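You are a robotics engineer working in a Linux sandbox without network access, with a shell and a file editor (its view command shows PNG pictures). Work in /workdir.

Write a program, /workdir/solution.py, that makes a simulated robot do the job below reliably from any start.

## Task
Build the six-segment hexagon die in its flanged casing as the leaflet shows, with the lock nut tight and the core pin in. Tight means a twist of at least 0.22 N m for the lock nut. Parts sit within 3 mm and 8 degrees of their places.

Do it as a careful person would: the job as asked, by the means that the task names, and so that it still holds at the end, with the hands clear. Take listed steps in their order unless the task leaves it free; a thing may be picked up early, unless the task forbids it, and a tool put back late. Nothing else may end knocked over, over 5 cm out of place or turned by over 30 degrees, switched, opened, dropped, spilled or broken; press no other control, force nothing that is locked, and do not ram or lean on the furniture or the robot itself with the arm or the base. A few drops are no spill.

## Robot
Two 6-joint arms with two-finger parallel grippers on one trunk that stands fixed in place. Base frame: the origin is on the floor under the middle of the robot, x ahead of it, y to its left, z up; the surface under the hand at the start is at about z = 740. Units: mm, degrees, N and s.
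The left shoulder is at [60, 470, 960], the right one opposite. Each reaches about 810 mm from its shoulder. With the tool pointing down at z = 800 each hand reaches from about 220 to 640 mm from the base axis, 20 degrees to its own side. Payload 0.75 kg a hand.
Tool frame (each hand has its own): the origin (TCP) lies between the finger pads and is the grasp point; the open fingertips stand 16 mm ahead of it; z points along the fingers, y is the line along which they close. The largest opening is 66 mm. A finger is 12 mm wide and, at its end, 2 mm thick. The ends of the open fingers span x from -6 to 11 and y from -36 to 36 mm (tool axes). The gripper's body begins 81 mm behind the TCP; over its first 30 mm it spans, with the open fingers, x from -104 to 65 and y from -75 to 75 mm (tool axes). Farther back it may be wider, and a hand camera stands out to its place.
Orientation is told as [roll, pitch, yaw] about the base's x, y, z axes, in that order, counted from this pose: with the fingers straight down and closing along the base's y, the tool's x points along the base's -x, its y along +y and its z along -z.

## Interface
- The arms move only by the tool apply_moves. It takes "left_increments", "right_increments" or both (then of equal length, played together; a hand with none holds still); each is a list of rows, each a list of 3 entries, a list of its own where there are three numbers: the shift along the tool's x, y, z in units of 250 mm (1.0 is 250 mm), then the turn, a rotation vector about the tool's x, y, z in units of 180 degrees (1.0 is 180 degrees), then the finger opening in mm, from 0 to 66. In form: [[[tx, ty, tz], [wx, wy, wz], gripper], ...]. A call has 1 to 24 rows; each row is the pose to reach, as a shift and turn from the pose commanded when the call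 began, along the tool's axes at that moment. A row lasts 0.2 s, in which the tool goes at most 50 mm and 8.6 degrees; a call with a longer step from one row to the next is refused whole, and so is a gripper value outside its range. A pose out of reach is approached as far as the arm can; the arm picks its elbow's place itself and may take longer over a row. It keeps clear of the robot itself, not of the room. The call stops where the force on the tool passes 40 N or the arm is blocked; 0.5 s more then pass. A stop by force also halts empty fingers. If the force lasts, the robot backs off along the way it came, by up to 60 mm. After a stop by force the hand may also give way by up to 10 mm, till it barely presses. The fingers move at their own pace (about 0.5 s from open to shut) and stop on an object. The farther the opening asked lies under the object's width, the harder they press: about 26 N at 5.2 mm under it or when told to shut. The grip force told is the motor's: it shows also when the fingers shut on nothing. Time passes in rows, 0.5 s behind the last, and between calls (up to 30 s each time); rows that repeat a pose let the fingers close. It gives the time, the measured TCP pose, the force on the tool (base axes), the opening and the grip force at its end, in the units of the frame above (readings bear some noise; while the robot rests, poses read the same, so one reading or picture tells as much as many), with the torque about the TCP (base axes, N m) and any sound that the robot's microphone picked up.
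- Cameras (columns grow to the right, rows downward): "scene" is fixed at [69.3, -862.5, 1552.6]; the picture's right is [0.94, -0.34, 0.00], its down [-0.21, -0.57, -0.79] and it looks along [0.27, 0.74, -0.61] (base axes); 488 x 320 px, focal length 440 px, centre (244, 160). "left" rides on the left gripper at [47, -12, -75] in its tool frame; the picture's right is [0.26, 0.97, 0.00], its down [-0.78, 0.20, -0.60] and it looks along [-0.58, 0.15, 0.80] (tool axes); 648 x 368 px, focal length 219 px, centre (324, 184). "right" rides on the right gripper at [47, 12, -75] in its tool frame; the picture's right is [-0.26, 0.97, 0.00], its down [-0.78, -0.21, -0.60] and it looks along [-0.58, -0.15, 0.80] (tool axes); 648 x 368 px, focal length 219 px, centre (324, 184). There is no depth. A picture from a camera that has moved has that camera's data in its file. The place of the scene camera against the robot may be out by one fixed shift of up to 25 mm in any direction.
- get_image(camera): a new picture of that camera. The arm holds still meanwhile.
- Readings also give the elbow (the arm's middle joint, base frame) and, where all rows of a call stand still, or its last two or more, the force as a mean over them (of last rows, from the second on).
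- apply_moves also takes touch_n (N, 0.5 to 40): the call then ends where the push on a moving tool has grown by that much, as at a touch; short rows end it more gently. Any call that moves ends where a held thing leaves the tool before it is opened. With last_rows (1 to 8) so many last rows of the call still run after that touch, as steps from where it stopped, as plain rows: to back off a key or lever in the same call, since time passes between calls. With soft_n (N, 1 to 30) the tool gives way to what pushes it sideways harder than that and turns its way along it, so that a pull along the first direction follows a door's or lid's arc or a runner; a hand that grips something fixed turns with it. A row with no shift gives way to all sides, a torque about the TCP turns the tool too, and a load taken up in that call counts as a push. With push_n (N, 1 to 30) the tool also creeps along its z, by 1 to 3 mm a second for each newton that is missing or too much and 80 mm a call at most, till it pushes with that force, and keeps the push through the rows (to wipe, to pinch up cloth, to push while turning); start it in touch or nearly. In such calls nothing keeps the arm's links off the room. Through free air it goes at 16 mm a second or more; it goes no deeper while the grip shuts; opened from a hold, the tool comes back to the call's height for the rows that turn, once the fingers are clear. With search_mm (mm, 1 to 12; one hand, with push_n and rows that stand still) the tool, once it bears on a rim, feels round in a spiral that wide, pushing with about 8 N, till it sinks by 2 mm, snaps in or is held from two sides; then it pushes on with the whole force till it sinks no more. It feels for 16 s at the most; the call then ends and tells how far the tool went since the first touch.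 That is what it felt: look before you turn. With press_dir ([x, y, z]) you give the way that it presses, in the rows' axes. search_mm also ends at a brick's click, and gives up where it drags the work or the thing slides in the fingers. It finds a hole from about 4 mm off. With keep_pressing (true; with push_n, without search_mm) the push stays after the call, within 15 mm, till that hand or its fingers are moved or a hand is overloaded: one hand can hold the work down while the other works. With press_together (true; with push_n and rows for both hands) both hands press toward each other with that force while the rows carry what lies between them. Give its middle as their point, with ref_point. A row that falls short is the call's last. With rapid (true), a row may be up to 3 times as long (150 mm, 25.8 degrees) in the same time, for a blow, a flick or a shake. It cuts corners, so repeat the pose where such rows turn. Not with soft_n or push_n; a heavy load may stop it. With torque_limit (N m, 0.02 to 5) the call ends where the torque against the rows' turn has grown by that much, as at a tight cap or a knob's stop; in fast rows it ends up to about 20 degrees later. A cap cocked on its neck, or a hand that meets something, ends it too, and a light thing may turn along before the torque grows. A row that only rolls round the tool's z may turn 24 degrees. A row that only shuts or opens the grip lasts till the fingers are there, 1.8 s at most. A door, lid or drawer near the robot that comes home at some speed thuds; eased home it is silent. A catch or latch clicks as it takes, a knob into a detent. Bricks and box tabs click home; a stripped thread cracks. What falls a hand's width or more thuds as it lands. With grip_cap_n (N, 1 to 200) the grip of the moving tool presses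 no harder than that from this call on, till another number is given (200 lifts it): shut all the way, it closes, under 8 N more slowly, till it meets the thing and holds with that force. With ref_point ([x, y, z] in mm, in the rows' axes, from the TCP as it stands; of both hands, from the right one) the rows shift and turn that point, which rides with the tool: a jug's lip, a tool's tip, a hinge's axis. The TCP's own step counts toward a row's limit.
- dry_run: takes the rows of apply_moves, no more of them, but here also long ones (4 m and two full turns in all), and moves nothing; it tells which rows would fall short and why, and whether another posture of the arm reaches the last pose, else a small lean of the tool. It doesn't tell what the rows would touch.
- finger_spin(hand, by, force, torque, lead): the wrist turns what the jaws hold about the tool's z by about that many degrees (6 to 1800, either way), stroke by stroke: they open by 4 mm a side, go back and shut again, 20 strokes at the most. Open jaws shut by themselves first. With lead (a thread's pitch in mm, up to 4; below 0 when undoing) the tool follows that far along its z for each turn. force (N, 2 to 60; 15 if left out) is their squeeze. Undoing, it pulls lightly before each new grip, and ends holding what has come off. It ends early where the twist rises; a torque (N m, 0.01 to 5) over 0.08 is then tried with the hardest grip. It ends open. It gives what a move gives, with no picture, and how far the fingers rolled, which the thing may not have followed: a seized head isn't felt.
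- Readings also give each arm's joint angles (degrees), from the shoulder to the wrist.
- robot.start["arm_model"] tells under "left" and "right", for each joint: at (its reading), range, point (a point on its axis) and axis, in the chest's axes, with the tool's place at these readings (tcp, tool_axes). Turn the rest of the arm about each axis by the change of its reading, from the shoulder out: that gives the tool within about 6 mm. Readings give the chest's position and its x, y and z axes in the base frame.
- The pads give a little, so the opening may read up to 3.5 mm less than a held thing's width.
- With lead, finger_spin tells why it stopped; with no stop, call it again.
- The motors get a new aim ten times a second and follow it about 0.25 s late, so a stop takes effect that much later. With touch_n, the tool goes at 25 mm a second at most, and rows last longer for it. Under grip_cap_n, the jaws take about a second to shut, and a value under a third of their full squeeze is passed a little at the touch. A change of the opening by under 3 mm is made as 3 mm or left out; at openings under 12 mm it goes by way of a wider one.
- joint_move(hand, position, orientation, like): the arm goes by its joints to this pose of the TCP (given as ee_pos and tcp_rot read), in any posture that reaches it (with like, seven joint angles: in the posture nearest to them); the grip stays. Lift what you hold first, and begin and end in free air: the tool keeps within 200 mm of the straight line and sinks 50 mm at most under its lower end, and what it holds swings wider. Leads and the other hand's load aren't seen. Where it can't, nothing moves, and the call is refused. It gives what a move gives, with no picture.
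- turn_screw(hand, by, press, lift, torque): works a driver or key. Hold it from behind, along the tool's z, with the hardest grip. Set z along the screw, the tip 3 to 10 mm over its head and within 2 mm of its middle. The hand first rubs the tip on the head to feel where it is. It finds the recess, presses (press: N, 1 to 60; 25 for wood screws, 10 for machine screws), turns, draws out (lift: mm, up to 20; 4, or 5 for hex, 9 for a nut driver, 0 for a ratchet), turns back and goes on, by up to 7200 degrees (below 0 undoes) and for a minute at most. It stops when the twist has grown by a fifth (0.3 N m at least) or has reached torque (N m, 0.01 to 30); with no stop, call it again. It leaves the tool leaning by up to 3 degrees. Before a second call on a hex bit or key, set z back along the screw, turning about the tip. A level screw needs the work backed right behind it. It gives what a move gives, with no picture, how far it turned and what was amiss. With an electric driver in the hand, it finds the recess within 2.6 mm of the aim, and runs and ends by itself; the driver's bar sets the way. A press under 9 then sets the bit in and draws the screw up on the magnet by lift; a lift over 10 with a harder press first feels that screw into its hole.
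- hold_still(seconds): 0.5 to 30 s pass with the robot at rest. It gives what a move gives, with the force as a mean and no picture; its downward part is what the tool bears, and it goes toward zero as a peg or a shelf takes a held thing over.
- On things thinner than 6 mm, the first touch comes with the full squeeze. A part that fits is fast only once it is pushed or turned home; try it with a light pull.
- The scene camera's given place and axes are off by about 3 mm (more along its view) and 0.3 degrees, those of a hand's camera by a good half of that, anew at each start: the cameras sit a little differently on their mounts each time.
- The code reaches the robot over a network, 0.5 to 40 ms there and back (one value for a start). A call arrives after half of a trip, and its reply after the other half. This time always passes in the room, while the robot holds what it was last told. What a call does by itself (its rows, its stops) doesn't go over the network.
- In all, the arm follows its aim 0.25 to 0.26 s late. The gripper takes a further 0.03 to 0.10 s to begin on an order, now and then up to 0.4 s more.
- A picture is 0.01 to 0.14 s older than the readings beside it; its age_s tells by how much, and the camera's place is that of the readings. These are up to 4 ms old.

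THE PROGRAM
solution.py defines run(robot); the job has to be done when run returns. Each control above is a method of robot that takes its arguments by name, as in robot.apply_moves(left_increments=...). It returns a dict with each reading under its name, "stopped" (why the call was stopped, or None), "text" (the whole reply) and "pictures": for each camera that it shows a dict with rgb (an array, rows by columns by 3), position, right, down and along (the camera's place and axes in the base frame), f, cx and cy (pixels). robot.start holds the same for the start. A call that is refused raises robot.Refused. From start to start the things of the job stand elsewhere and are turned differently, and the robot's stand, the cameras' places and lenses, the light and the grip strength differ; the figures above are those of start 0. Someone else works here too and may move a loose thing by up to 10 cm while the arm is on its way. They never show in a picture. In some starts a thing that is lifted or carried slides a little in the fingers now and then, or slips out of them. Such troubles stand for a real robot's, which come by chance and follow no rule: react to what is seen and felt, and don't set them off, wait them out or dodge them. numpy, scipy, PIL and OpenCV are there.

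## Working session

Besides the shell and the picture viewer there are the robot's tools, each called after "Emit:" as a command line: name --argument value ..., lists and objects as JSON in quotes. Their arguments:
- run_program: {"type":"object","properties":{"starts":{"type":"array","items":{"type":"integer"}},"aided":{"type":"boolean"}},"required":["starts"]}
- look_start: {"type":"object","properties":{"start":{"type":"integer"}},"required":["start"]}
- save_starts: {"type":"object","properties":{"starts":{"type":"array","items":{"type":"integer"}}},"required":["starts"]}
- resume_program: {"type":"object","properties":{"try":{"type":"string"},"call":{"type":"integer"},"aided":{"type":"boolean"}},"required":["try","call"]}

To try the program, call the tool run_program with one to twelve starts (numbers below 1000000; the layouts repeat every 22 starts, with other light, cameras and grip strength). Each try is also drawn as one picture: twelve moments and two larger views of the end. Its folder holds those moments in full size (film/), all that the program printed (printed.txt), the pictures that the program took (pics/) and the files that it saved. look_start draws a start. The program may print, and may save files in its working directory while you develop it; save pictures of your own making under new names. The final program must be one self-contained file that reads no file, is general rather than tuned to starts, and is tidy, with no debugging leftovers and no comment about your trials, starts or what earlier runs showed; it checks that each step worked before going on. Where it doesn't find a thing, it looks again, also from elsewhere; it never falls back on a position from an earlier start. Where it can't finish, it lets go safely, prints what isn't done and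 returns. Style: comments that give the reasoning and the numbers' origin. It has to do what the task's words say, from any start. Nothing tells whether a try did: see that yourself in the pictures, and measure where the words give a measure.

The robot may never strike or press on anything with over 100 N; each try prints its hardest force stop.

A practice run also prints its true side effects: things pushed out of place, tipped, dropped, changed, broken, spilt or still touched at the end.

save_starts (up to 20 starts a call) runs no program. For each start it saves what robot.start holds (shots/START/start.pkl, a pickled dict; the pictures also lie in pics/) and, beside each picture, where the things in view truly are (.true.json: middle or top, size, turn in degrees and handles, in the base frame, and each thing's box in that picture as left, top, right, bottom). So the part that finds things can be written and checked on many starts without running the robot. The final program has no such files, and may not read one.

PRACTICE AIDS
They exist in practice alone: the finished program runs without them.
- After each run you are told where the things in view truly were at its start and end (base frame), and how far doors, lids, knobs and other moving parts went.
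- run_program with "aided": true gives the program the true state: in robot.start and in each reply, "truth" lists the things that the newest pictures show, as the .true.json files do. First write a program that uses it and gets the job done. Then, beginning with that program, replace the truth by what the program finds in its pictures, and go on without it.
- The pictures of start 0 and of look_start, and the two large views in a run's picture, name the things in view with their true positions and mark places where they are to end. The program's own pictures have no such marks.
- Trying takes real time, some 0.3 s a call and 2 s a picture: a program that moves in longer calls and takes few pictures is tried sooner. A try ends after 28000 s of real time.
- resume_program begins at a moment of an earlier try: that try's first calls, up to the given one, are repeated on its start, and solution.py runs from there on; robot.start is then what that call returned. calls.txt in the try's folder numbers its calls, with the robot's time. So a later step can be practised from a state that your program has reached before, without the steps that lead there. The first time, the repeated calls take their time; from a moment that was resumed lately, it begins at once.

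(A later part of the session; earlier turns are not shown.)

```bash
cd /workdir && cat src/60_grips.py src/70_bench.py
```

```text
# ---------------------------------------------------------------------------- grips

def box(x, y, z):
    return np.array([[a, b, c] for a in x for b in y for c in z], float)


PAD = np.array([3.5, 0, 12])        # the point of the tool frame that the fingertips close on
# The gripper's body as the other hand's camera shows it: the fingers' rail, the camera, and a bracket.
BODY = [box((-22, 32), (-76, 76), (-81, -130)),
        np.array([[x, y, z] for x, z in ((30, -81), (47, -72), (66, -84), (66, -120), (30, -120)) for y in (-30, 30)], float),
        box((-105, -20), (-28, 28), (-100, -150))]
# For each part: the directions that the fingers may close along, the width there, the heights of the
# holds for carrying, that of the hold for building, and the most that the tool may lean in building.
# Ejector and segment are built in held so high that the fingers stay above what is in the casing already.
HOLDS = {
    "casing": (range(0, 180, 15), 50, [31.5], 31.5, 0),
    "ejector": (range(0, 180, 60), 13, [27, 38], 33, 20),
    "segment": ([0], 12, [20, 27], 26.8, 10),
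    "ring": (range(0, 180, 15), 49, [10.5], 10.5, 10),
    "nut": (range(0, 180, 15), 58, [18], 18, 0),
    "pin": ([90], 12, [61], 61, 55),
}
WEIGHTS = {"ejector": .4, "segment": .7, "ring": .7, "nut": 2.5, "pin": .3}     # N, from their volumes


def pinch(point, closing, lean, pad=PAD):
    """The tool's pose that closes on a point along this heading."""
    R = tool_axes(closing + 90, lean)
    return pose(point - R @ pad, R)


class Grip:
    """A way to hold a part: the tool's pose in the part's frame, the width between the pads, and
    the openings before and in the grip."""

    def __init__(self, tool, width, cost, room=16, shut=0):
        self.tool, self.width, self.cost = tool, width, cost
        self.opening, self.shut = min(round(width) + room, 66), shut


def grips(thing, purpose):
    """All grips to "build" with, "carry" or "slide" a part as it rests. A leaning tool reaches farther."""
    directions, width, heights, height, most = HOLDS[thing.kind]
    to_build = purpose == "build"
    if lies(thing.pose()):
        return lying_grips(thing, purpose == "slide") if thing.kind == "pin" or not to_build else []
    ways = [(np.zeros(3), closing, width, 0) for closing in directions]
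    if thing.kind == "segment" and not to_build:        # by one flank and the edge across from it
        ways += [(np.array([1.4, 2.65 * side, 0]), 60 * side, 18.4, .5) for side in (1, -1)]
    if thing.kind == "ejector" and not to_build:        # across its corners
        ways += [(np.zeros(3), closing + 30, 14.5, 1.5) for closing in directions]
    pad = PAD * [thing.kind != "nut", 1, 1]     # the nut must be on the axis that the wrist rolls about
    return [Grip(pinch(point + z * UP, closing + flip, lean, pad), width, cost + abs(lean) / 12 + k)
            for point, closing, width, cost in ways for flip in (0, 180)
            for k, z in enumerate([height] if to_build else heights)
            for lean in (range(-most, most + 1, 5) if to_build else range(-60, 61, 5))]


def lying_grips(thing, to_slide):
    """Level pinches with the fingertips close to the table. As the tool swings over, a pinch across
    the part stands it up, and one on its two ends rolls it. A segment squirts out of the first kind
    unless it lies on its inner face, with its widest edges on top; half shut, it will do for sliding."""
    T, shape, ways, found = thing.pose(), thing.shape, [], []
    axis = heading(T[:3, 2])
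    across = thing.corners() @ about(2, axis)[:, 1]
    if thing.kind != "segment" or T[2, 0] > .9:
        ways.append((apply(T, (shape.height - 8) * UP), axis + 90, np.ptp(across), 0))
    elif to_slide:
        aside = (across.max() + across.min()) / 2 - thing.middle() @ about(2, axis)[:, 1]
        ways.append((thing.middle() + aside * about(2, axis)[:, 1], axis + 90, np.ptp(across) - 1, np.ptp(across) - 5))
    if thing.kind != "pin":
        ways.append((thing.middle(), axis, shape.height, 0))
    for point, closing, width, shut in ways:
        for flip in (0, 180):
            for lean in range(-55, 56, 5):
                tool = pinch(point, closing + flip, lean)
                tool = raised(tool, TABLE + 1.3 - apply(tool, FEELER)[:, 2].min())
                found.append(Grip(inverse(T) @ tool, width, abs(lean) / 60, 12, shut))
    return found


def gripper(opening):
    """The gripper's convex pieces, as corners in the tool frame; the fingers come last."""
    return BODY + [on_finger(hull, side, opening) for hull in (FINGER_ROOT, FEELER) for side in (1, -1)]


@functools.lru_cache
def gripper_faces(opening):
    return [ConvexHull(piece).equations for piece in gripper(opening)]


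# ---------------------------------------------------------------------------- looking round

# Where the left hand takes the first pictures (x, y, z, yaw, lean); the right one mirrors it.
# Together they show each spot of the bench about five times, and the postures differ a lot,
# since that is what shows the arm's errors.
SURVEY = [(280, 320, 905, -80, 0), (420, 260, 930, 0, 5), (500, 150, 910, 60, -8), (410, 160, 910, 10, -10),
          (450, 120, 900, 5, 28), (435, 10, 900, -40, 42), (310, 10, 900, -85, -5), (280, 10, 900, -25, -5),
          (290, 150, 920, 0, -12)]
TALLEST = 72.0                      # the standing core pin; the kits beside the mat are no taller
# Shares of a part's edges that must show: to be found from afar, from close by, and to be still there.
SURE, SEEN, THERE = .56, .42, .28


class Bench:
    """The work place as the robot knows it: looking, searching and getting about."""

    def __init__(self, robot):
        self.robot = robot
        self.arms = [Arm(robot, "left"), Arm(robot, "right")]
        self.scene = Scene(self.arms)
        self.mat = self.leaflet = None
        self.lost = []                  # parts that are not where they were thought to be
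        self.busy = set(self.arms)      # the arms that are not parked
        self.mirages = []               # what looked like a part from afar and was none

    def look(self, arm):
        return View(arm, self.robot.get_image(camera=arm.name)["pictures"][arm.name])

    # -- getting about

    def tops(self, a, b, within):
        """Height of the tallest thing near the line from a to b."""
        top = TABLE + TALLEST * any(p[2] < TABLE + 120 and inside(self.mat, p) < -10 for p in (a, b))
        for thing in self.scene.things:
            if not isinstance(thing.parent, Arm) and off_line(thing.middle(), a, b) < within + thing.shape.radius:
                top = max(top, thing.corners()[:, 2].max())
        return top

    def over(self, arm, T, top):
        """T, raised till the hand and what it holds clear this height, and drawn in to be in reach."""
        points = np.concatenate(gripper(arm.grip) + [apply(t.local, t.shape.hull) for t in [arm.held] if t])
        lift = max(top + 16 - apply(T, points)[:, 2].min(), 0)
        inward = (arm.shoulder - T[:3, 3]) * [1, 1, 0]
        for back in range(0, 120, 6):
            high = pose(lift * UP + back * inward / norm(inward)) @ T
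            if arm.joints_for(high, 8) is not None:
                return high
        raise Trouble("out of the %s arm's reach" % arm.name)

    def travel(self, arm, T):
        """Up, across and down to T, with the other arm out of the way."""
        for other in self.busy - {arm}:
            self.park(other)
        self.busy.add(arm)
        now = arm.true_pose()
        top = self.tops(now[:3, 3], T[:3, 3], 75)
        for extra in range(0, 121, 15):     # as low as the gripper's body allows all along the way
            stops = [self.over(arm, P, top + extra) for P in (now, T)]
            way = [arm.true_pose(q) for q in arm.line(*map(arm.joints_for, stops))]
            if all(self.clearance(P, arm.grip, arm.held) > 12 for P in way):
                break
        for stop in stops + [T]:
            if norm(arm.miss(stop)) > (1 if stop is T else 6):
                arm.move(stop, 120 if arm.held else 200)

    def park(self, arm):
        """The hand waits high up at its own side."""
        if arm.true_pose()[2, 3] < TABLE + 120:
            arm.move(self.over(arm, arm.true_pose(), TABLE + 90))
        arm.move(pose([260, arm.side * 430, 1000], tool_axes(0)))
        self.busy.discard(arm)

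    def clearance(self, T, opening, but):
        """The gap between the gripper at T and the table, the leaflet and all things `but` one.
        The fingertips may come right down to the table."""
        pieces = [apply(T, piece) for piece in gripper(opening)]
        body = np.concatenate(pieces[:-2])
        gap = body[:, 2].min() - TABLE if pieces[-1][:, 2].min() > TABLE else 0
        if self.leaflet is not None:
            gap = min(gap, leaflet_gap(self.leaflet, np.concatenate(pieces)).min() - 5)
            off_mat = body[inside(self.mat, body) < -40]
            gap = min(gap, off_mat[:, 2].min(initial=np.inf) - TABLE - TALLEST + 10)
        points = [apply(inverse(T) @ t.pose(), t.shape.points[::4]) for t in self.scene.things
                  if t is not but and not isinstance(t.parent, Arm) and norm(t.middle() - T[:3, 3]) < 260]
        for faces in gripper_faces(opening) if points and gap > 0 else []:
            gap = min(gap, (np.concatenate(points) @ faces[:, :3].T + faces[:, 3]).max(1).min())
        return gap

    # -- looking

    def look_from(self, arm, T):
        self.travel(arm, T)
        if arm.grip < 66 and not arm.held:
            arm.fingers(66)
        return self.look(arm)

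    def survey(self, shift=0):
        poses = [(arm, pose([x - shift, arm.side * (y + shift), z], tool_axes(arm.side * (yaw + shift), lean)))
                 for arm in self.arms for x, y, z, yaw, lean in SURVEY]
        return [self.look_from(arm, T) for arm, T in poses if arm.joints_for(T, 10) is not None]

    def get_bearings(self):
        """Takes the first pictures; finds the cameras' mounts, the arms' errors and the parts."""
        for arm in self.arms:
            arm.resync()
            self.park(arm)
        views = self.survey()
        for arm in self.arms:
            fit_mount(arm, [view for view in views if view.arm is arm])
            fit_green(arm, [view for view in views if view.arm is arm])
        spots = self.scene.rough_out(views)
        self.mat, self.leaflet = find_mat(views)
        # The parts that stand free settle the arms' errors. The rest are then easier to see.
        windows = [(spot[:2] - 12, spot[:2] + 12, False, 1) for spot in spots]
        for groups in ([windows], [windows, [(*BENCH, False)]]):
            self.scene = Scene(self.arms)
            for group in groups:
                finds = [find for window in group for find in self.candidates(views, *window)]
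                for score, kind, T in sorted(finds, key=lambda find: -find[0]):
                    if score > .22 and self.is_news(kind, T):
                        self.scene.add(Thing(kind, T))
            self.scene.adjust(views, self.scene.things, (3, 2.5, 2, 1.6, 1.3, 1, .7, .7))
        self.scene.things = [thing for thing in self.scene.things if self.scene.support(views, thing) > SURE]
        self.mat, self.leaflet = find_mat(views)
        self.take_stock(views, *BENCH)

    def missing(self):
        return [kind for kind, count in WANTED.items() if len(self.scene.of_kind(kind)) < count]

    def is_news(self, kind, T):
        """Whether such a part is missing, and there is room for it at T."""
        find = Thing(kind, T)
        points = np.r_[find.corners(), [find.middle()]]
        in_block = kind == "pin" and not lies(T)
        for thing in self.scene.things:
            if thing.parent is None and not (in_block and thing.kind == "block") and (
                    inside(outline_of(thing.corners()), points).max() > 3 or inside(outline_of(points), thing.middle()) > 0):
                return False
        known = any(kind == other and norm(find.middle() - place) < 8 for other, place in self.mirages)
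        return kind in self.missing() and not known and leaflet_gap(self.leaflet, T[None, :3, 3])[0] > 5

    def candidates(self, views, low, high, lying, keep=6):
        """Matches (score, kind, pose) for the missing parts, standing or lying, within a rectangle."""
        found = []
        for kind in self.missing():
            shape, lift = SHAPES[kind], PIN_FOOT * (kind == "pin")
            for rest in LYING.get(kind, []) if lying else [pose(lift * UP)]:
                hidden = SHAPES["block"].height if lift and not lying else 0
                for score, T in sweep(views, shape, rest, low, high, hidden, keep + WANTED[kind] * (keep > 1)):
                    # Brass in the shade may look dark, but steel never looks yellow.
                    brass = brassiness(views, shape, T) > .4
                    found.append((score - .08 * (brass != (kind in BRASS)) * (1 + brass), kind, T))
        return found

    def take_stock(self, views, low, high):
        """Looks into the likeliest matches for the missing parts; most parts stand, so those come first."""
        finds = []
        for lying, least in ((False, .3), (True, .17)):
            finds = sorted(finds + self.candidates(views, low, high, lying), key=lambda find: -find[0])
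            for score, kind, T in [find for find in finds if self.is_news(*find[1:])][:12]:
                if score > least and self.is_news(kind, T):
                    self.inspect(views, self.scene.add(Thing(kind, T)))
        for pin in self.scene.of_kind("pin"):
            if pin.parent is None and not lies(pin.local) and not self.scene.of_kind("block"):
                self.find_block(views, pin)

    def find_block(self, views, pin):
        """The block is only in the way. The pin stands 21 mm off its middle."""
        shape, foot = SHAPES["block"], pin.local[:3, 3] * [1, 1, 0] + TABLE * UP
        poses = [pose(foot, about(2, yaw)) @ pose([-21, 0, 0]) for yaw in range(0, 360, 3)]
        scores = match(views, shape, poses, grid((-2, -2), (2, 2), 1).reshape(-1, 3)).max(1)
        self.scene.adjust(views, [self.scene.add(Thing("block", poses[scores.argmax()]))], fresh=False)

    def inspect(self, views, thing):
        """Keeps a find if these pictures leave no doubt; else closer ones tell what is there, if anything."""
        self.scene.adjust(views, [thing], fresh=False)
        support, place = self.scene.support(views, thing), thing.middle()
        if support > SURE and not lies(thing.local):
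            return
        close = self.look_at(place, 75, (0, 50, -50)) if support > .3 else []
        self.scene.things.remove(thing)
        finds = [find for lying in (False, True) for find in self.candidates(close, place[:2] - 15, place[:2] + 15, lying, 1)]
        for _, kind, T in sorted(finds, key=lambda find: -find[0])[:1]:
            if self.is_news(kind, T):
                find = self.scene.add(Thing(kind, T))
                if self.confirm(close, find) > SEEN:
                    return
                self.scene.things.remove(find)
        self.mirages.append((thing.kind, place))

    def look_at(self, point, distance, sides):
        """Pictures of a point from about this far before the fingers, from several sides."""
        views = []
        arm = min(self.arms, key=lambda arm: norm(point - arm.shoulder) + 40 * (arm not in self.busy) + 150 * bool(arm.held))
        for side in sides:
            for lean in range(0, 61, 10):
                outward = heading(point - arm.shoulder)
                R = about(2, outward) @ about(1, -lean) @ about(2, -side * arm.side * np.sign(outward * arm.side + .1)) @ DOWN
                T = pose(point + 20 * UP - distance * R[:, 2], R)
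                if arm.joints_for(T, 15) is not None and self.clearance(T, 66, None) > 12:
                    views.append(self.look_from(arm, T))
                    break
        return views

    def confirm(self, views, thing):
        """Fits a thing on the table, and its neighbours, to close pictures. Gives its support."""
        self.scene.realign(views, thing, [1.5, 1.5, 0, 0, 0, 3])
        near = [t for t in self.scene.things if norm(t.middle() - thing.middle()) < 160]
        self.scene.adjust(views, near)
        return self.scene.support(views, thing)

    def forget(self, thing):
        """A part is not where it was thought to be. The casing is kept for the sake of what is in it."""
        self.lost.append((thing.kind, thing.middle() * [1, 1, 0] + TABLE * UP))
        if thing.kind != "casing":
            block = self.scene.of_kind("block") * (thing.kind == "pin" and thing.parent is None and not lies(thing.local))
            self.scene.things = [t for t in self.scene.things if t not in [thing] + block]

    def search(self, kind, views, low, high):
        """Whether a part that has been moved, dropped or overlooked turns up in these pictures."""
        self.mirages = []
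        if kind == "casing" and kind not in self.missing():
            return self.find_casing(views, low, high)
        self.scene.adjust(views, self.scene.things)
        self.take_stock(views, np.maximum(low, BENCH[0]), np.minimum(high, BENCH[1]))
        return kind not in self.missing()

    def find_casing(self, views, low, high):
        """Finds the casing again. Of its two ways round, that nearer to the last one is taken."""
        casing = self.scene.of_kind("casing")[0]
        before = casing.local
        for _, T in sweep(views, casing.shape, np.eye(4), low, high, keep=2):
            self.scene.put(casing, T @ pose(R=about(2, 180 * (T[:3, 0] @ before[:3, 0] < 0))))
            close = self.look_at(casing.middle(), 90, (0, 50))
            if close and self.confirm(close, casing) > SEEN:
                return True
        self.scene.put(casing, before)
        return False
```

```bash
cd /workdir && cat src/80_hands.py; sed -n 1,250p src/90_job.py
```

```text
# ---------------------------------------------------------------------------- picking and placing

IN_HAND = np.array([.9, .3, 1.2, .6, 1.5, .6])     # the pads fix all but two shifts and one turn
SLIDING = np.array([.4, .15, .8, .3, 1, .3])        # what may change between two pictures
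SEATED = np.array([.4, .4, .2, .8, .8, 1.5])        # a part's play in its seat
# Strains: comfortable, the most for building, and the most for taking a part. Towards full stretch, 606,
# the joints' play moves the hand by 5 mm.
COMFORT, LIMIT, STRETCH = 555, 566, 594


class Hands(Bench):
    """Taking parts up, seeing how they sit in the fingers, and setting them down."""

    def ease(self, arm, T):
        """How comfortably the arm works at these poses and just above: 0 at best, infinite if it can't."""
        q, strain = arm.readings(T)
        cost = (np.maximum(strain - COMFORT, 0) / 25) ** 2 + np.maximum(np.abs(q[..., 5]) - 60, 0) / 100
        steep = T[..., 2, 2] < -.48     # flatter than 61 degrees, the gripper's body is on the table
        return np.where(steep & (np.maximum(strain, arm.readings(raised(T, 35))[1]) < STRETCH), cost, np.inf)

    def plan(self, thing, places, purpose):
        """The best (cost, arm, grip, place) to bring a thing to a place, or None.
        `places` gives, for each arm that may do it, poses and their costs."""
        choices, best = grips(thing, purpose), (np.inf,)
        tools = np.array([grip.tool for grip in choices]).reshape(-1, 4, 4)
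        for arm, (poses, costs) in places.items():
            take = self.ease(arm, thing.pose() @ tools) + [grip.cost + .3 * (arm not in self.busy) for grip in choices]
            fit = np.flatnonzero(take < np.inf)
            totals = take[fit, None] + self.ease(arm, poses @ tools[fit, None]) + costs
            for i in np.argsort(totals.min(1, initial=np.inf))[:150]:
                grip, T = choices[fit[i]], thing.pose() @ tools[fit[i]]
                if totals[i].min(initial=np.inf) >= best[0]:
                    break
                gap = min(self.clearance(P, grip.opening, thing) for P in (T, self.stand_off(T)))
                for k in np.argsort(totals[i])[:20 * (gap > 3)]:
                    cost = totals[i, k] + max(12 - gap, 0) / 5
                    if cost < best[0] and (purpose == "build" or self.clearance(poses[k] @ grip.tool, grip.opening, thing) > 8):
                        best = cost, arm, grip, poses[k]
        return best if best[0] < np.inf else None

    @staticmethod
    def stand_off(T, distance=38):
        """Before and above a grip, where the camera has the part in full view."""
        return raised(T @ pose([0, 0, -distance * .8]), distance * .2)

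    def grasp(self, arm, thing, grip):
        """Closes the fingers on a thing, after two close looks at it."""
        self.travel(arm, self.stand_off(thing.pose() @ grip.tool))
        arm.fingers(grip.opening)
        for distance in (38, 20):
            arm.settle(self.stand_off(thing.pose() @ grip.tool, distance), 2.5, 2)
            self.behold(arm, thing)
        T = thing.pose() @ grip.tool
        arm.settle(self.stand_off(T, 14), 1.5, 2)
        arm.move(T, 30, free=False)
        if norm(arm.miss(T)[:3]) < 5:       # else a finger has landed on something
            arm.settle(T, .9, 5)
        there = norm(arm.miss(T)[:3]) < 3.5
        if there:
            arm.fingers(grip.shut)
        if not there or abs(arm.opening + 1.5 - grip.width) > 3:     # the pads give by 1.5 mm
            if lies(thing.pose()) or arm.opening < 3:       # it may lie on another face than it seemed to
                self.forget(thing)
            arm.fingers(grip.opening)
            arm.move(self.stand_off(T), 60, free=False)
            raise Trouble("the fingers did not get round the " + thing.kind)

    def slide(self, arm, thing, grip, place):
        """Takes a thing along the table to a place."""
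        self.grasp(arm, thing, grip)
        T = arm.true_pose()
        local = inverse(T) @ thing.local
        try:
            arm.move(pose((place - thing.local)[:3, 3] + UP * (2 if thing.kind == "casing" else .5)) @ T, 30, free=False)
            arm.move(arm.true_pose(), 20, free=False)
        finally:
            self.scene.put(thing, resting(thing.kind, arm.true_pose() @ local))
            arm.fingers(grip.opening)
        self.withdraw(arm, thing)

    def withdraw(self, arm, thing):
        arm.move(self.over(arm, self.stand_off(arm.true_pose()), TABLE), 60, free=False)
        self.behold(arm, thing)

    def pick(self, arm, thing, grip):
        self.grasp(arm, thing, grip)
        T = thing.pose() @ grip.tool
        self.attach(arm, thing, grip)
        arm.move(raised(T, 28), 50, free=thing.kind != "pin")

    def behold(self, arm, thing):
        if self.confirm([self.look(arm)], thing) < THERE:
            self.forget(thing)
            raise Trouble("the %s is not where it was" % thing.kind)

    def attach(self, arm, thing, grip):
        """The closing pads centre the part and turn it parallel to them."""
        slip = pose_step(pose(-PAD) @ inverse(arm.true_pose()) @ thing.pose() @ grip.tool @ pose(PAD))
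        local = pose(PAD) @ step_pose(slip * [1, 0, 1, 0, 1, 0]) @ pose(-PAD) @ inverse(grip.tool)
        self.scene.put(thing, local, arm, IN_HAND, pose(PAD))
        arm.held, arm.width = thing, arm.opening
        arm.doubt[:, 0, 0] += (SAG * WEIGHTS[thing.kind] / 25) ** 2

    def check_hold(self, arm):
        if arm.held and arm.opening < arm.width - 3:
            raise Trouble("the %s has slipped out" % arm.held.kind)

    def fit_held(self, view):
        """Finds how the part sits in the fingers now. Many poses along the line of sight look alike,
        so the likeliest counts: no change, or else a slide the way its weight pulls."""
        arm, thing = view.arm, view.arm.held
        self.check_hold(arm)
        down = -view.tool[2, :3] * [1, 0, 1]
        down /= norm(down)
        along, across = grid((-5, -4), (12, 4), .67).reshape(-1, 3).T[:2]
        slides = np.outer(along, down) + np.outer(across, np.cross(down, [0, 1, 0]))
        angles = np.arange(-20, 21, 2.0)
        turned = [pose(PAD, about(1, a)) @ pose(-PAD) @ thing.local for a in angles]
        scores = match([view], thing.shape, [view.tool @ T for T in turned], slides @ view.tool[:3, :3].T, -np.inf)
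        scores -= np.maximum(.008 * along, -.015 * along) + .02 * np.abs(across) + .006 * np.abs(angles[:, None])
        k, i = np.unravel_index(scores.argmax(), scores.shape)
        self.scene.revise(thing, pose(slides[i]) @ turned[k], SLIDING, IN_HAND, pose(PAD))

    def release(self, arm, local, parent=None, play=16):
        """Opens the fingers by `play`; the part is then expected at `local`."""
        thing, arm.held = arm.held, None
        self.scene.put(thing, local, parent, SEATED if parent else ON_TABLE)
        arm.doubt[:, 0, 0] += (SAG * WEIGHTS[thing.kind] / 25) ** 2
        arm.fingers(min(arm.opening + 1.5 + play, 66))

    def set_down(self, arm, place):
        """Puts the held part on the table."""
        thing = arm.held

        def tool(height):
            return raised(place, height) @ inverse(thing.local)

        self.travel(arm, tool(15))
        view = self.look(arm)
        self.fit_held(view)
        self.scene.adjust([view], [t for t in self.scene.things if norm(t.middle() - thing.middle()) < 160])
        arm.move(tool(6), 40)
        arm.settle(tool(6), 2, 2)
        for depth in (1.5, 4, 7):       # till the table holds the hand up
            arm.move(tool(-depth), 20, free=False)
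            if arm.miss(tool(-depth))[2] < -1.2:
                break
        self.check_hold(arm)
        arm.move(arm.true_pose(), 20, free=False)
        thing.seat = None
        self.release(arm, resting(thing.kind, thing.pose()))
        self.withdraw(arm, thing)

    def free_spots(self, thing, room):
        """Points of the mat that have this much room round them."""
        spots = grid((240, -320), (560, 340), 12).reshape(-1, 3) + TABLE * UP
        gap = inside(self.mat, spots) + room - thing.shape.radius + 8
        for other in self.scene.things:
            if other is not thing and other.parent is None:
                gap = np.minimum(gap, -inside(outline_of(other.corners()), spots))
        return spots[gap > room], gap[gap > room] - room

    def strain(self, arm, points, height=55):
        """The arm's strain with the fingers upright over these points."""
        T = np.tile(pose(R=tool_axes(0)), np.shape(points)[:-1] + (1, 1))
        T[..., :3, 3] = points * [1, 1, 0] + (TABLE + height) * UP
        return np.minimum(arm.readings(T)[1], 606) + np.maximum(norm(T[..., :3, 3] - arm.shoulder, axis=-1) - 630, 0)


# ---------------------------------------------------------------------------- the job

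# Each part's place in the casing (height of its foot), in the leaflet's order.
SEATS = {"ejector": HOLE_FLOOR, "segment": POCKET_FLOOR, "ring": BOSS_TOP, "nut": 26.0, "pin": 8.0}
LANE = 53.0                         # the flange's radius and 7 mm
DIE_TOP = 50.0                      # of the seated segments and the ring
THREAD_START, PITCH = 32.0, 2.0     # the height of the nut's foot where the thread takes, and its pitch
TWIST, LEAST_TWIST = .31, .24       # N m: aimed at, and accepted; the task asks for 0.22
MOST_TROUBLES = 30
# A part's way in, as heights in the casing: where its foot is clear of all, the rim it has to pass, and
# the floor for the fingertips. Then how far outward of its seat it comes down, how far it is swayed
# if it catches, and by how much the fingers open.
WAY_IN = {
    "ejector": (BOSS_TOP - 8, POCKET_FLOOR, BOSS_TOP + 1.5, 0, 3, 8),
    "segment": (DIE_TOP, BOSS_TOP, DIE_TOP + .3, 7, 2, 5),
    "ring": (DIE_TOP, DIE_TOP, BOSS_TOP + 1.5, 0, 3, 12),
    "nut": (DIE_TOP, DIE_TOP, 0, 0, 0, 12),
    "pin": (56, 46, 56, 0, 0, 12),
}
# How to put down a part that can't be stood up yet, and the cost of that. A segment comes nearer to
# standing on its inner face; let go on a sharp edge, it falls onto a flank.
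LAID = {"ejector": [(LYING["ejector"][0], 6)],
        "segment": [(LYING["segment"][0], 6), (laid("segment", 10.6, 90), 14)],
        "pin": [(laid("pin", height, roll, tilt), cost) for roll in (0, 180)
                for height, tilt, cost in ((4.9, 86.8, 6), (20, 60, 30))]}


class Job(Hands):
    """The leaflet's steps."""

    def __init__(self, robot):
        super().__init__(robot)
        self.twist = 0.0                # that the lock nut has been seen to bear
        self.idle = [.07]               # torque readings while it ran freely: the wrist's own friction

    @property
    def casing(self):
        return self.scene.of_kind("casing")[0]

    def loose(self, kind):
        return [thing for thing in self.scene.of_kind(kind) if thing.parent is None]

    def built(self, kind):
        return [thing for thing in self.scene.of_kind(kind) if isinstance(thing.parent, Thing)]

    def to_do(self):
        steps = [kind for kind in SEATS if len(self.built(kind)) < WANTED[kind]]
        if self.twist < LEAST_TWIST:
            steps.insert(len(steps) - ("pin" in steps), "tight nut")
        return steps

    def seats(self, kind, anywhere=False):
        """The poses in the casing that the next part of this kind may take."""
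        if kind != "segment":
            return [pose(SEATS[kind] * UP, about(2, yaw)) for yaw in range(0, 360, SHAPES[kind].period or 20)]
        seats = [pose(SEATS[kind] * UP, about(2, yaw)) @ pose([SEGMENT_SEAT, 0, 0]) for yaw in range(0, 360, 60)]
        taken = [any(norm((t.local - seat)[:2, 3]) < 6 for t in self.built(kind)) for seat in seats]
        # Next to one that is in, so that only the last goes between two others.
        return [seat for k, seat in enumerate(seats) if not taken[k] and (
            anywhere or not any(taken) or taken[k - 1] or taken[(k + 1) % 6])]

    def builders(self):
        """The arms that reach the casing well enough to build in it."""
        strains = [self.strain(arm, self.casing.middle(), 70) for arm in self.arms]
        return [arm for arm, strain in zip(self.arms, strains) if strain <= max(LIMIT, min(strains))]

    def best_plan(self, things, places, purpose):
        """The cheapest (thing, arm, grip, place), or None. Either end of a lying part may become
        its top, and any side of the standing pin its front."""
        plans = []
        for thing in things:
            T = thing.local
            if thing.kind == "pin":
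                alike = [T @ pose(R=about(2, yaw)) for yaw in range(10, 180, 10) if not lies(T)]
            else:
                alike = [T @ pose(thing.shape.height * UP, about(0, 180))] * lies(T)
            for thing.local in [T] + alike:
                plan = self.plan(thing, places, purpose)
                plans += [(plan[0], thing, thing.local, plan[1:])] if plan else []
            thing.local = T
        if plans:
            _, thing, T, plan = min(plans, key=lambda plan: plan[0])
            if T is not thing.local:
                self.scene.put(thing, T)
            return (thing, *plan)

    # -- making ready

    def good_spots(self, arm, thing, lying, allowed):
        """A few (spot, cost) to put a part. It should be well inside the mat, with room round it, where
        a builder can take it upright. Lying, it needs room for a leaning gripper, and reach from all sides."""
        spots, gaps = self.free_spots(thing, thing.shape.radius + 14)
        strain = np.min([self.strain(builder, spots) for builder in self.builders()], axis=0)
        own, way = self.strain(arm, spots), norm((spots - thing.middle())[:, :2], axis=1)
        cost = np.maximum(strain - COMFORT + 10, 0) / 12 + 8 * (strain > STRETCH - 14) + np.maximum(own - COMFORT, 0) / 40
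        cost += np.maximum(25 - gaps, 0) / 15 + np.maximum(70 - inside(self.mat, spots), 0) / 30 + way / 300
        cost += lying * (np.maximum(own - 470, 0) / 40 + np.maximum(60 - gaps, 0) / 20)
        usable, best = allowed(spots) & ((way > 25) | (thing.parent is arm)), []
        for spot, cost in sorted(zip(spots[usable], cost[usable]), key=lambda pair: pair[1]):
            if len(best) < 10 and all(norm(spot - other) > 20 for other, _ in best):
                best.append((spot, cost))
        return best

    def stations(self, arm, thing, allowed=lambda spots: True):
        """Poses to put a part down in, and their costs."""
        rests = [(np.eye(4), 0)] * (thing.kind != "pin")
        if lies(thing.pose()) or thing.parent or thing.kind == "pin":
            rests += LAID.get(thing.kind, [])
        places = [(raised(standing(*spot[:2], yaw) @ rest, 3 * lies(rest)), cost + extra) for rest, extra in rests
                  for spot, cost in self.good_spots(arm, thing, lies(rest), allowed) for yaw in range(0, 360, 20)]
        return np.reshape([T for T, _ in places], (-1, 4, 4)), np.array([cost for _, cost in places])

    def carry(self, thing, allowed):
        """Takes a part to a better place or posture, if there is a way."""
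        plan = self.best_plan([thing], {arm: self.stations(arm, thing, allowed) for arm in self.arms}, "carry")
        if plan:
            _, arm, grip, place = plan
            self.pick(arm, thing, grip)
            self.set_down(arm, place)
        return bool(plan)

    def drag(self, thing, allowed):
        """Slides a lying part out of a corner to where there is room to turn it, if there is a way."""
        here = thing.middle() * [1, 1, 0] + TABLE * UP
        rims = np.concatenate([apply(t.local, t.shape.points[::6]) for t in self.scene.things if t.parent is None and t is not thing])
        needed = np.minimum(norm((rims - here)[:, :2], axis=1) - 3, thing.shape.radius + 10)

        def open_way(spots):
            return allowed(spots) & (norm(spots - here, axis=1) < 130) & (off_line(rims, here, spots[:, None]) > needed).all(1)

        places = {}
        for arm in self.arms:
            spots = self.good_spots(arm, thing, True, open_way)
            places[arm] = np.reshape([pose(spot - here) @ thing.local for spot, _ in spots], (-1, 4, 4)), [c for _, c in spots]
        plan = self.plan(thing, places, "slide")
        if plan:
            self.slide(plan[1], thing, *plan[2:])
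        return bool(plan)

    def shift(self, things, allowed=lambda spots: True):
        """Moves the first of these parts that can be moved. If none can, a neighbour makes room."""
        near = [t for t in self.scene.things if t.kind in SEATS and t.parent is None and t not in things
                and norm(t.middle() - things[0].middle()) < 110]
        near.sort(key=lambda t: norm(t.middle() - things[0].middle()) + 100 * (t.kind == "pin"))
        for thing in things + near:
            if self.carry(thing, allowed) or lies(thing.local) and self.drag(thing, allowed):
                return
        raise Trouble("no way to take hold of the " + things[0].kind)

    def place_casing(self):
        """Step 1: the casing has to stand where an upright hand reaches it. It is too heavy to lift,
        so it is slid there, once the parts in its way have been moved."""
        casing, here = self.casing, self.casing.local[:3, 3]
        spots = grid(here[:2] - 160, here[:2] + 160, 10).reshape(-1, 3) + TABLE * UP
        strain = np.min([self.strain(arm, spots, 70) for arm in self.arms], axis=0)
        others = [t for t in self.scene.things if t.parent is None and t is not casing]
        in_way = np.array([off_line(apply(t.local, t.shape.points[::8])[:, None], here, spots).min(0) < LANE
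                           for t in others]).reshape(len(others), len(spots))
        cost = np.array([100 if t.kind in ("block", "pin") else 2 for t in others]) @ in_way
        cost = cost + norm(spots - here, axis=1) / 60 + np.maximum(strain - COMFORT + 15, 0) / 8
        best = (cost + 100 * ((strain > LIMIT - 8) | (inside(self.mat, spots) < 50))).argmin()
        blockers = [t for t, way in zip(others, in_way[:, best]) if way and t.kind in SEATS]
        if blockers:
            return self.shift(blockers, lambda free: off_line(free, here, spots[best]) > LANE + blockers[0].shape.radius + 12)
        place = pose(spots[best] - here) @ casing.local
        plan = self.plan(casing, dict.fromkeys(self.arms, (place[None], np.zeros(1))), "slide")
        if plan is None:
            raise Trouble("no way to take hold of the casing")
        self.slide(plan[1], casing, *plan[2:])

    # -- building

    def tool_for(self, arm, seat, height, outward=0.0):
        """The tool's pose that holds the part over its seat, with its foot at this height in the casing."""
        T = self.casing.pose() @ seat @ pose([outward, 0, height - seat[2, 3]]) @ inverse(arm.held.local)
        if arm.held.shape.period == 0:      # a round part's own turn is of no account
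            axis = self.casing.pose() @ pose(height * UP)
            T = axis @ pose(R=about(2, wrap(arm.yaw - heading(T[:3, 1])))) @ inverse(axis) @ T
        return T

    def sight(self, arm, turn=8):
        """One picture gives both the part in the fingers and the casing, so the arm's errors drop out."""
        view, casing = self.look(arm), self.casing
        if arm.held:
            self.fit_held(view)
        for thing in self.scene.things:
            if thing.parent is casing:
                self.scene.put(thing, thing.seat, casing, SEATED + [0, 0, .8 * (thing.kind == "nut"), 0, 0, 0])
        self.scene.realign([view], casing, [.7, .7, 0, 0, 0, 1], turn)
        self.scene.adjust([view], [t for t in self.scene.things if norm(t.middle() - casing.middle()) < 130])
        if self.scene.support([view], casing) < THERE:
            self.forget(casing)
            raise Trouble("the casing is not where it was")
        return view

    def sink(self, arm, T, sway=0.0):
        """Lowers the part to T. Where it lands on a rim, it is rubbed round lightly till it drops in."""
        arm.move(T, 15, free=False)
        for radius in (1.0, 1.8, 2.6):
            self.check_hold(arm)
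            short = -arm.miss(T)[2]
            if short < 2:
                return True
            light = raised(T, max(short - 4, 0))
            turns = np.arange(1, 15) * 2 * np.pi / 12
            path = [pose(radius * np.array([np.cos(a), np.sin(a), 0])) @ light @ pose(R=about(2, sway * np.sin(2.5 * a)))
                    for a in turns] + [light, T]
            joints = [arm.joints_for(P) for P in path]
            arm.follow([q for q in joints if q is not None], free=False)
        return -arm.miss(T)[2] < 2

    def insert(self, arm, seat, clear, rim, floor, outward, sway):
        """Leads the part in from the height `clear` over the `rim`, till it is home or the fingertips
        are down at `floor`."""
        arm.yaw = heading((self.casing.pose() @ seat @ inverse(arm.held.local))[:3, 1])
        self.travel(arm, self.tool_for(arm, seat, clear + 10, outward))
        for _ in range(4):
            self.sight(arm)
            arm.move(self.tool_for(arm, seat, clear + 4, outward), 30)
            self.sight(arm)
            tip = apply(inverse(arm.held.local), FEELER[:2])[:, 2].min()
            end = max(seat[2, 3] + 1, floor - tip)
            if outward:
                arm.settle(self.tool_for(arm, seat, clear + 4, outward), 1.5)
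                arm.move(self.tool_for(arm, seat, rim + 3, outward), 30, free=False)
                arm.move(self.tool_for(arm, seat, rim + 3, -.5), 15, free=False)
                arm.settle(self.tool_for(arm, seat, rim + 3, -.5), 1.6, 2, free=False)
            else:
                arm.settle(self.tool_for(arm, seat, rim + 3), .7, 4)
            if self.sink(arm, self.tool_for(arm, seat, max(end, rim - 6)), sway) and (
                    end >= rim - 6 or self.sink(arm, self.tool_for(arm, seat, end), sway)):
                return
            arm.move(self.tool_for(arm, seat, rim + 3), 20, free=False)
            arm.move(self.tool_for(arm, seat, clear + 8, outward), 30, free=False)
        arm.held.seat = None
        raise Trouble("the %s does not go in" % arm.held.kind)

    def let_go(self, arm, play):
        self.release(arm, arm.held.seat, self.casing, play)
        arm.move(raised(arm.true_pose(), 22), 40, free=False)

    def over_seat(self, arm, seat, height):
        """The upright tool, as it would hold a segment in this seat, with the fingertips at this height."""
        T = self.casing.pose() @ seat
        tools = [pinch(apply(T, (height - POCKET_FLOOR) * UP), heading(T[:3, 0]) + flip, 0, FEELER[:2].mean(0)) for flip in (0, 180)]
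        return min(tools, key=lambda T: abs(arm.readings(T)[0][5] - arm.q[5]) + 999 * (arm.joints_for(T) is None))

    def feel(self, arm, seat):
```

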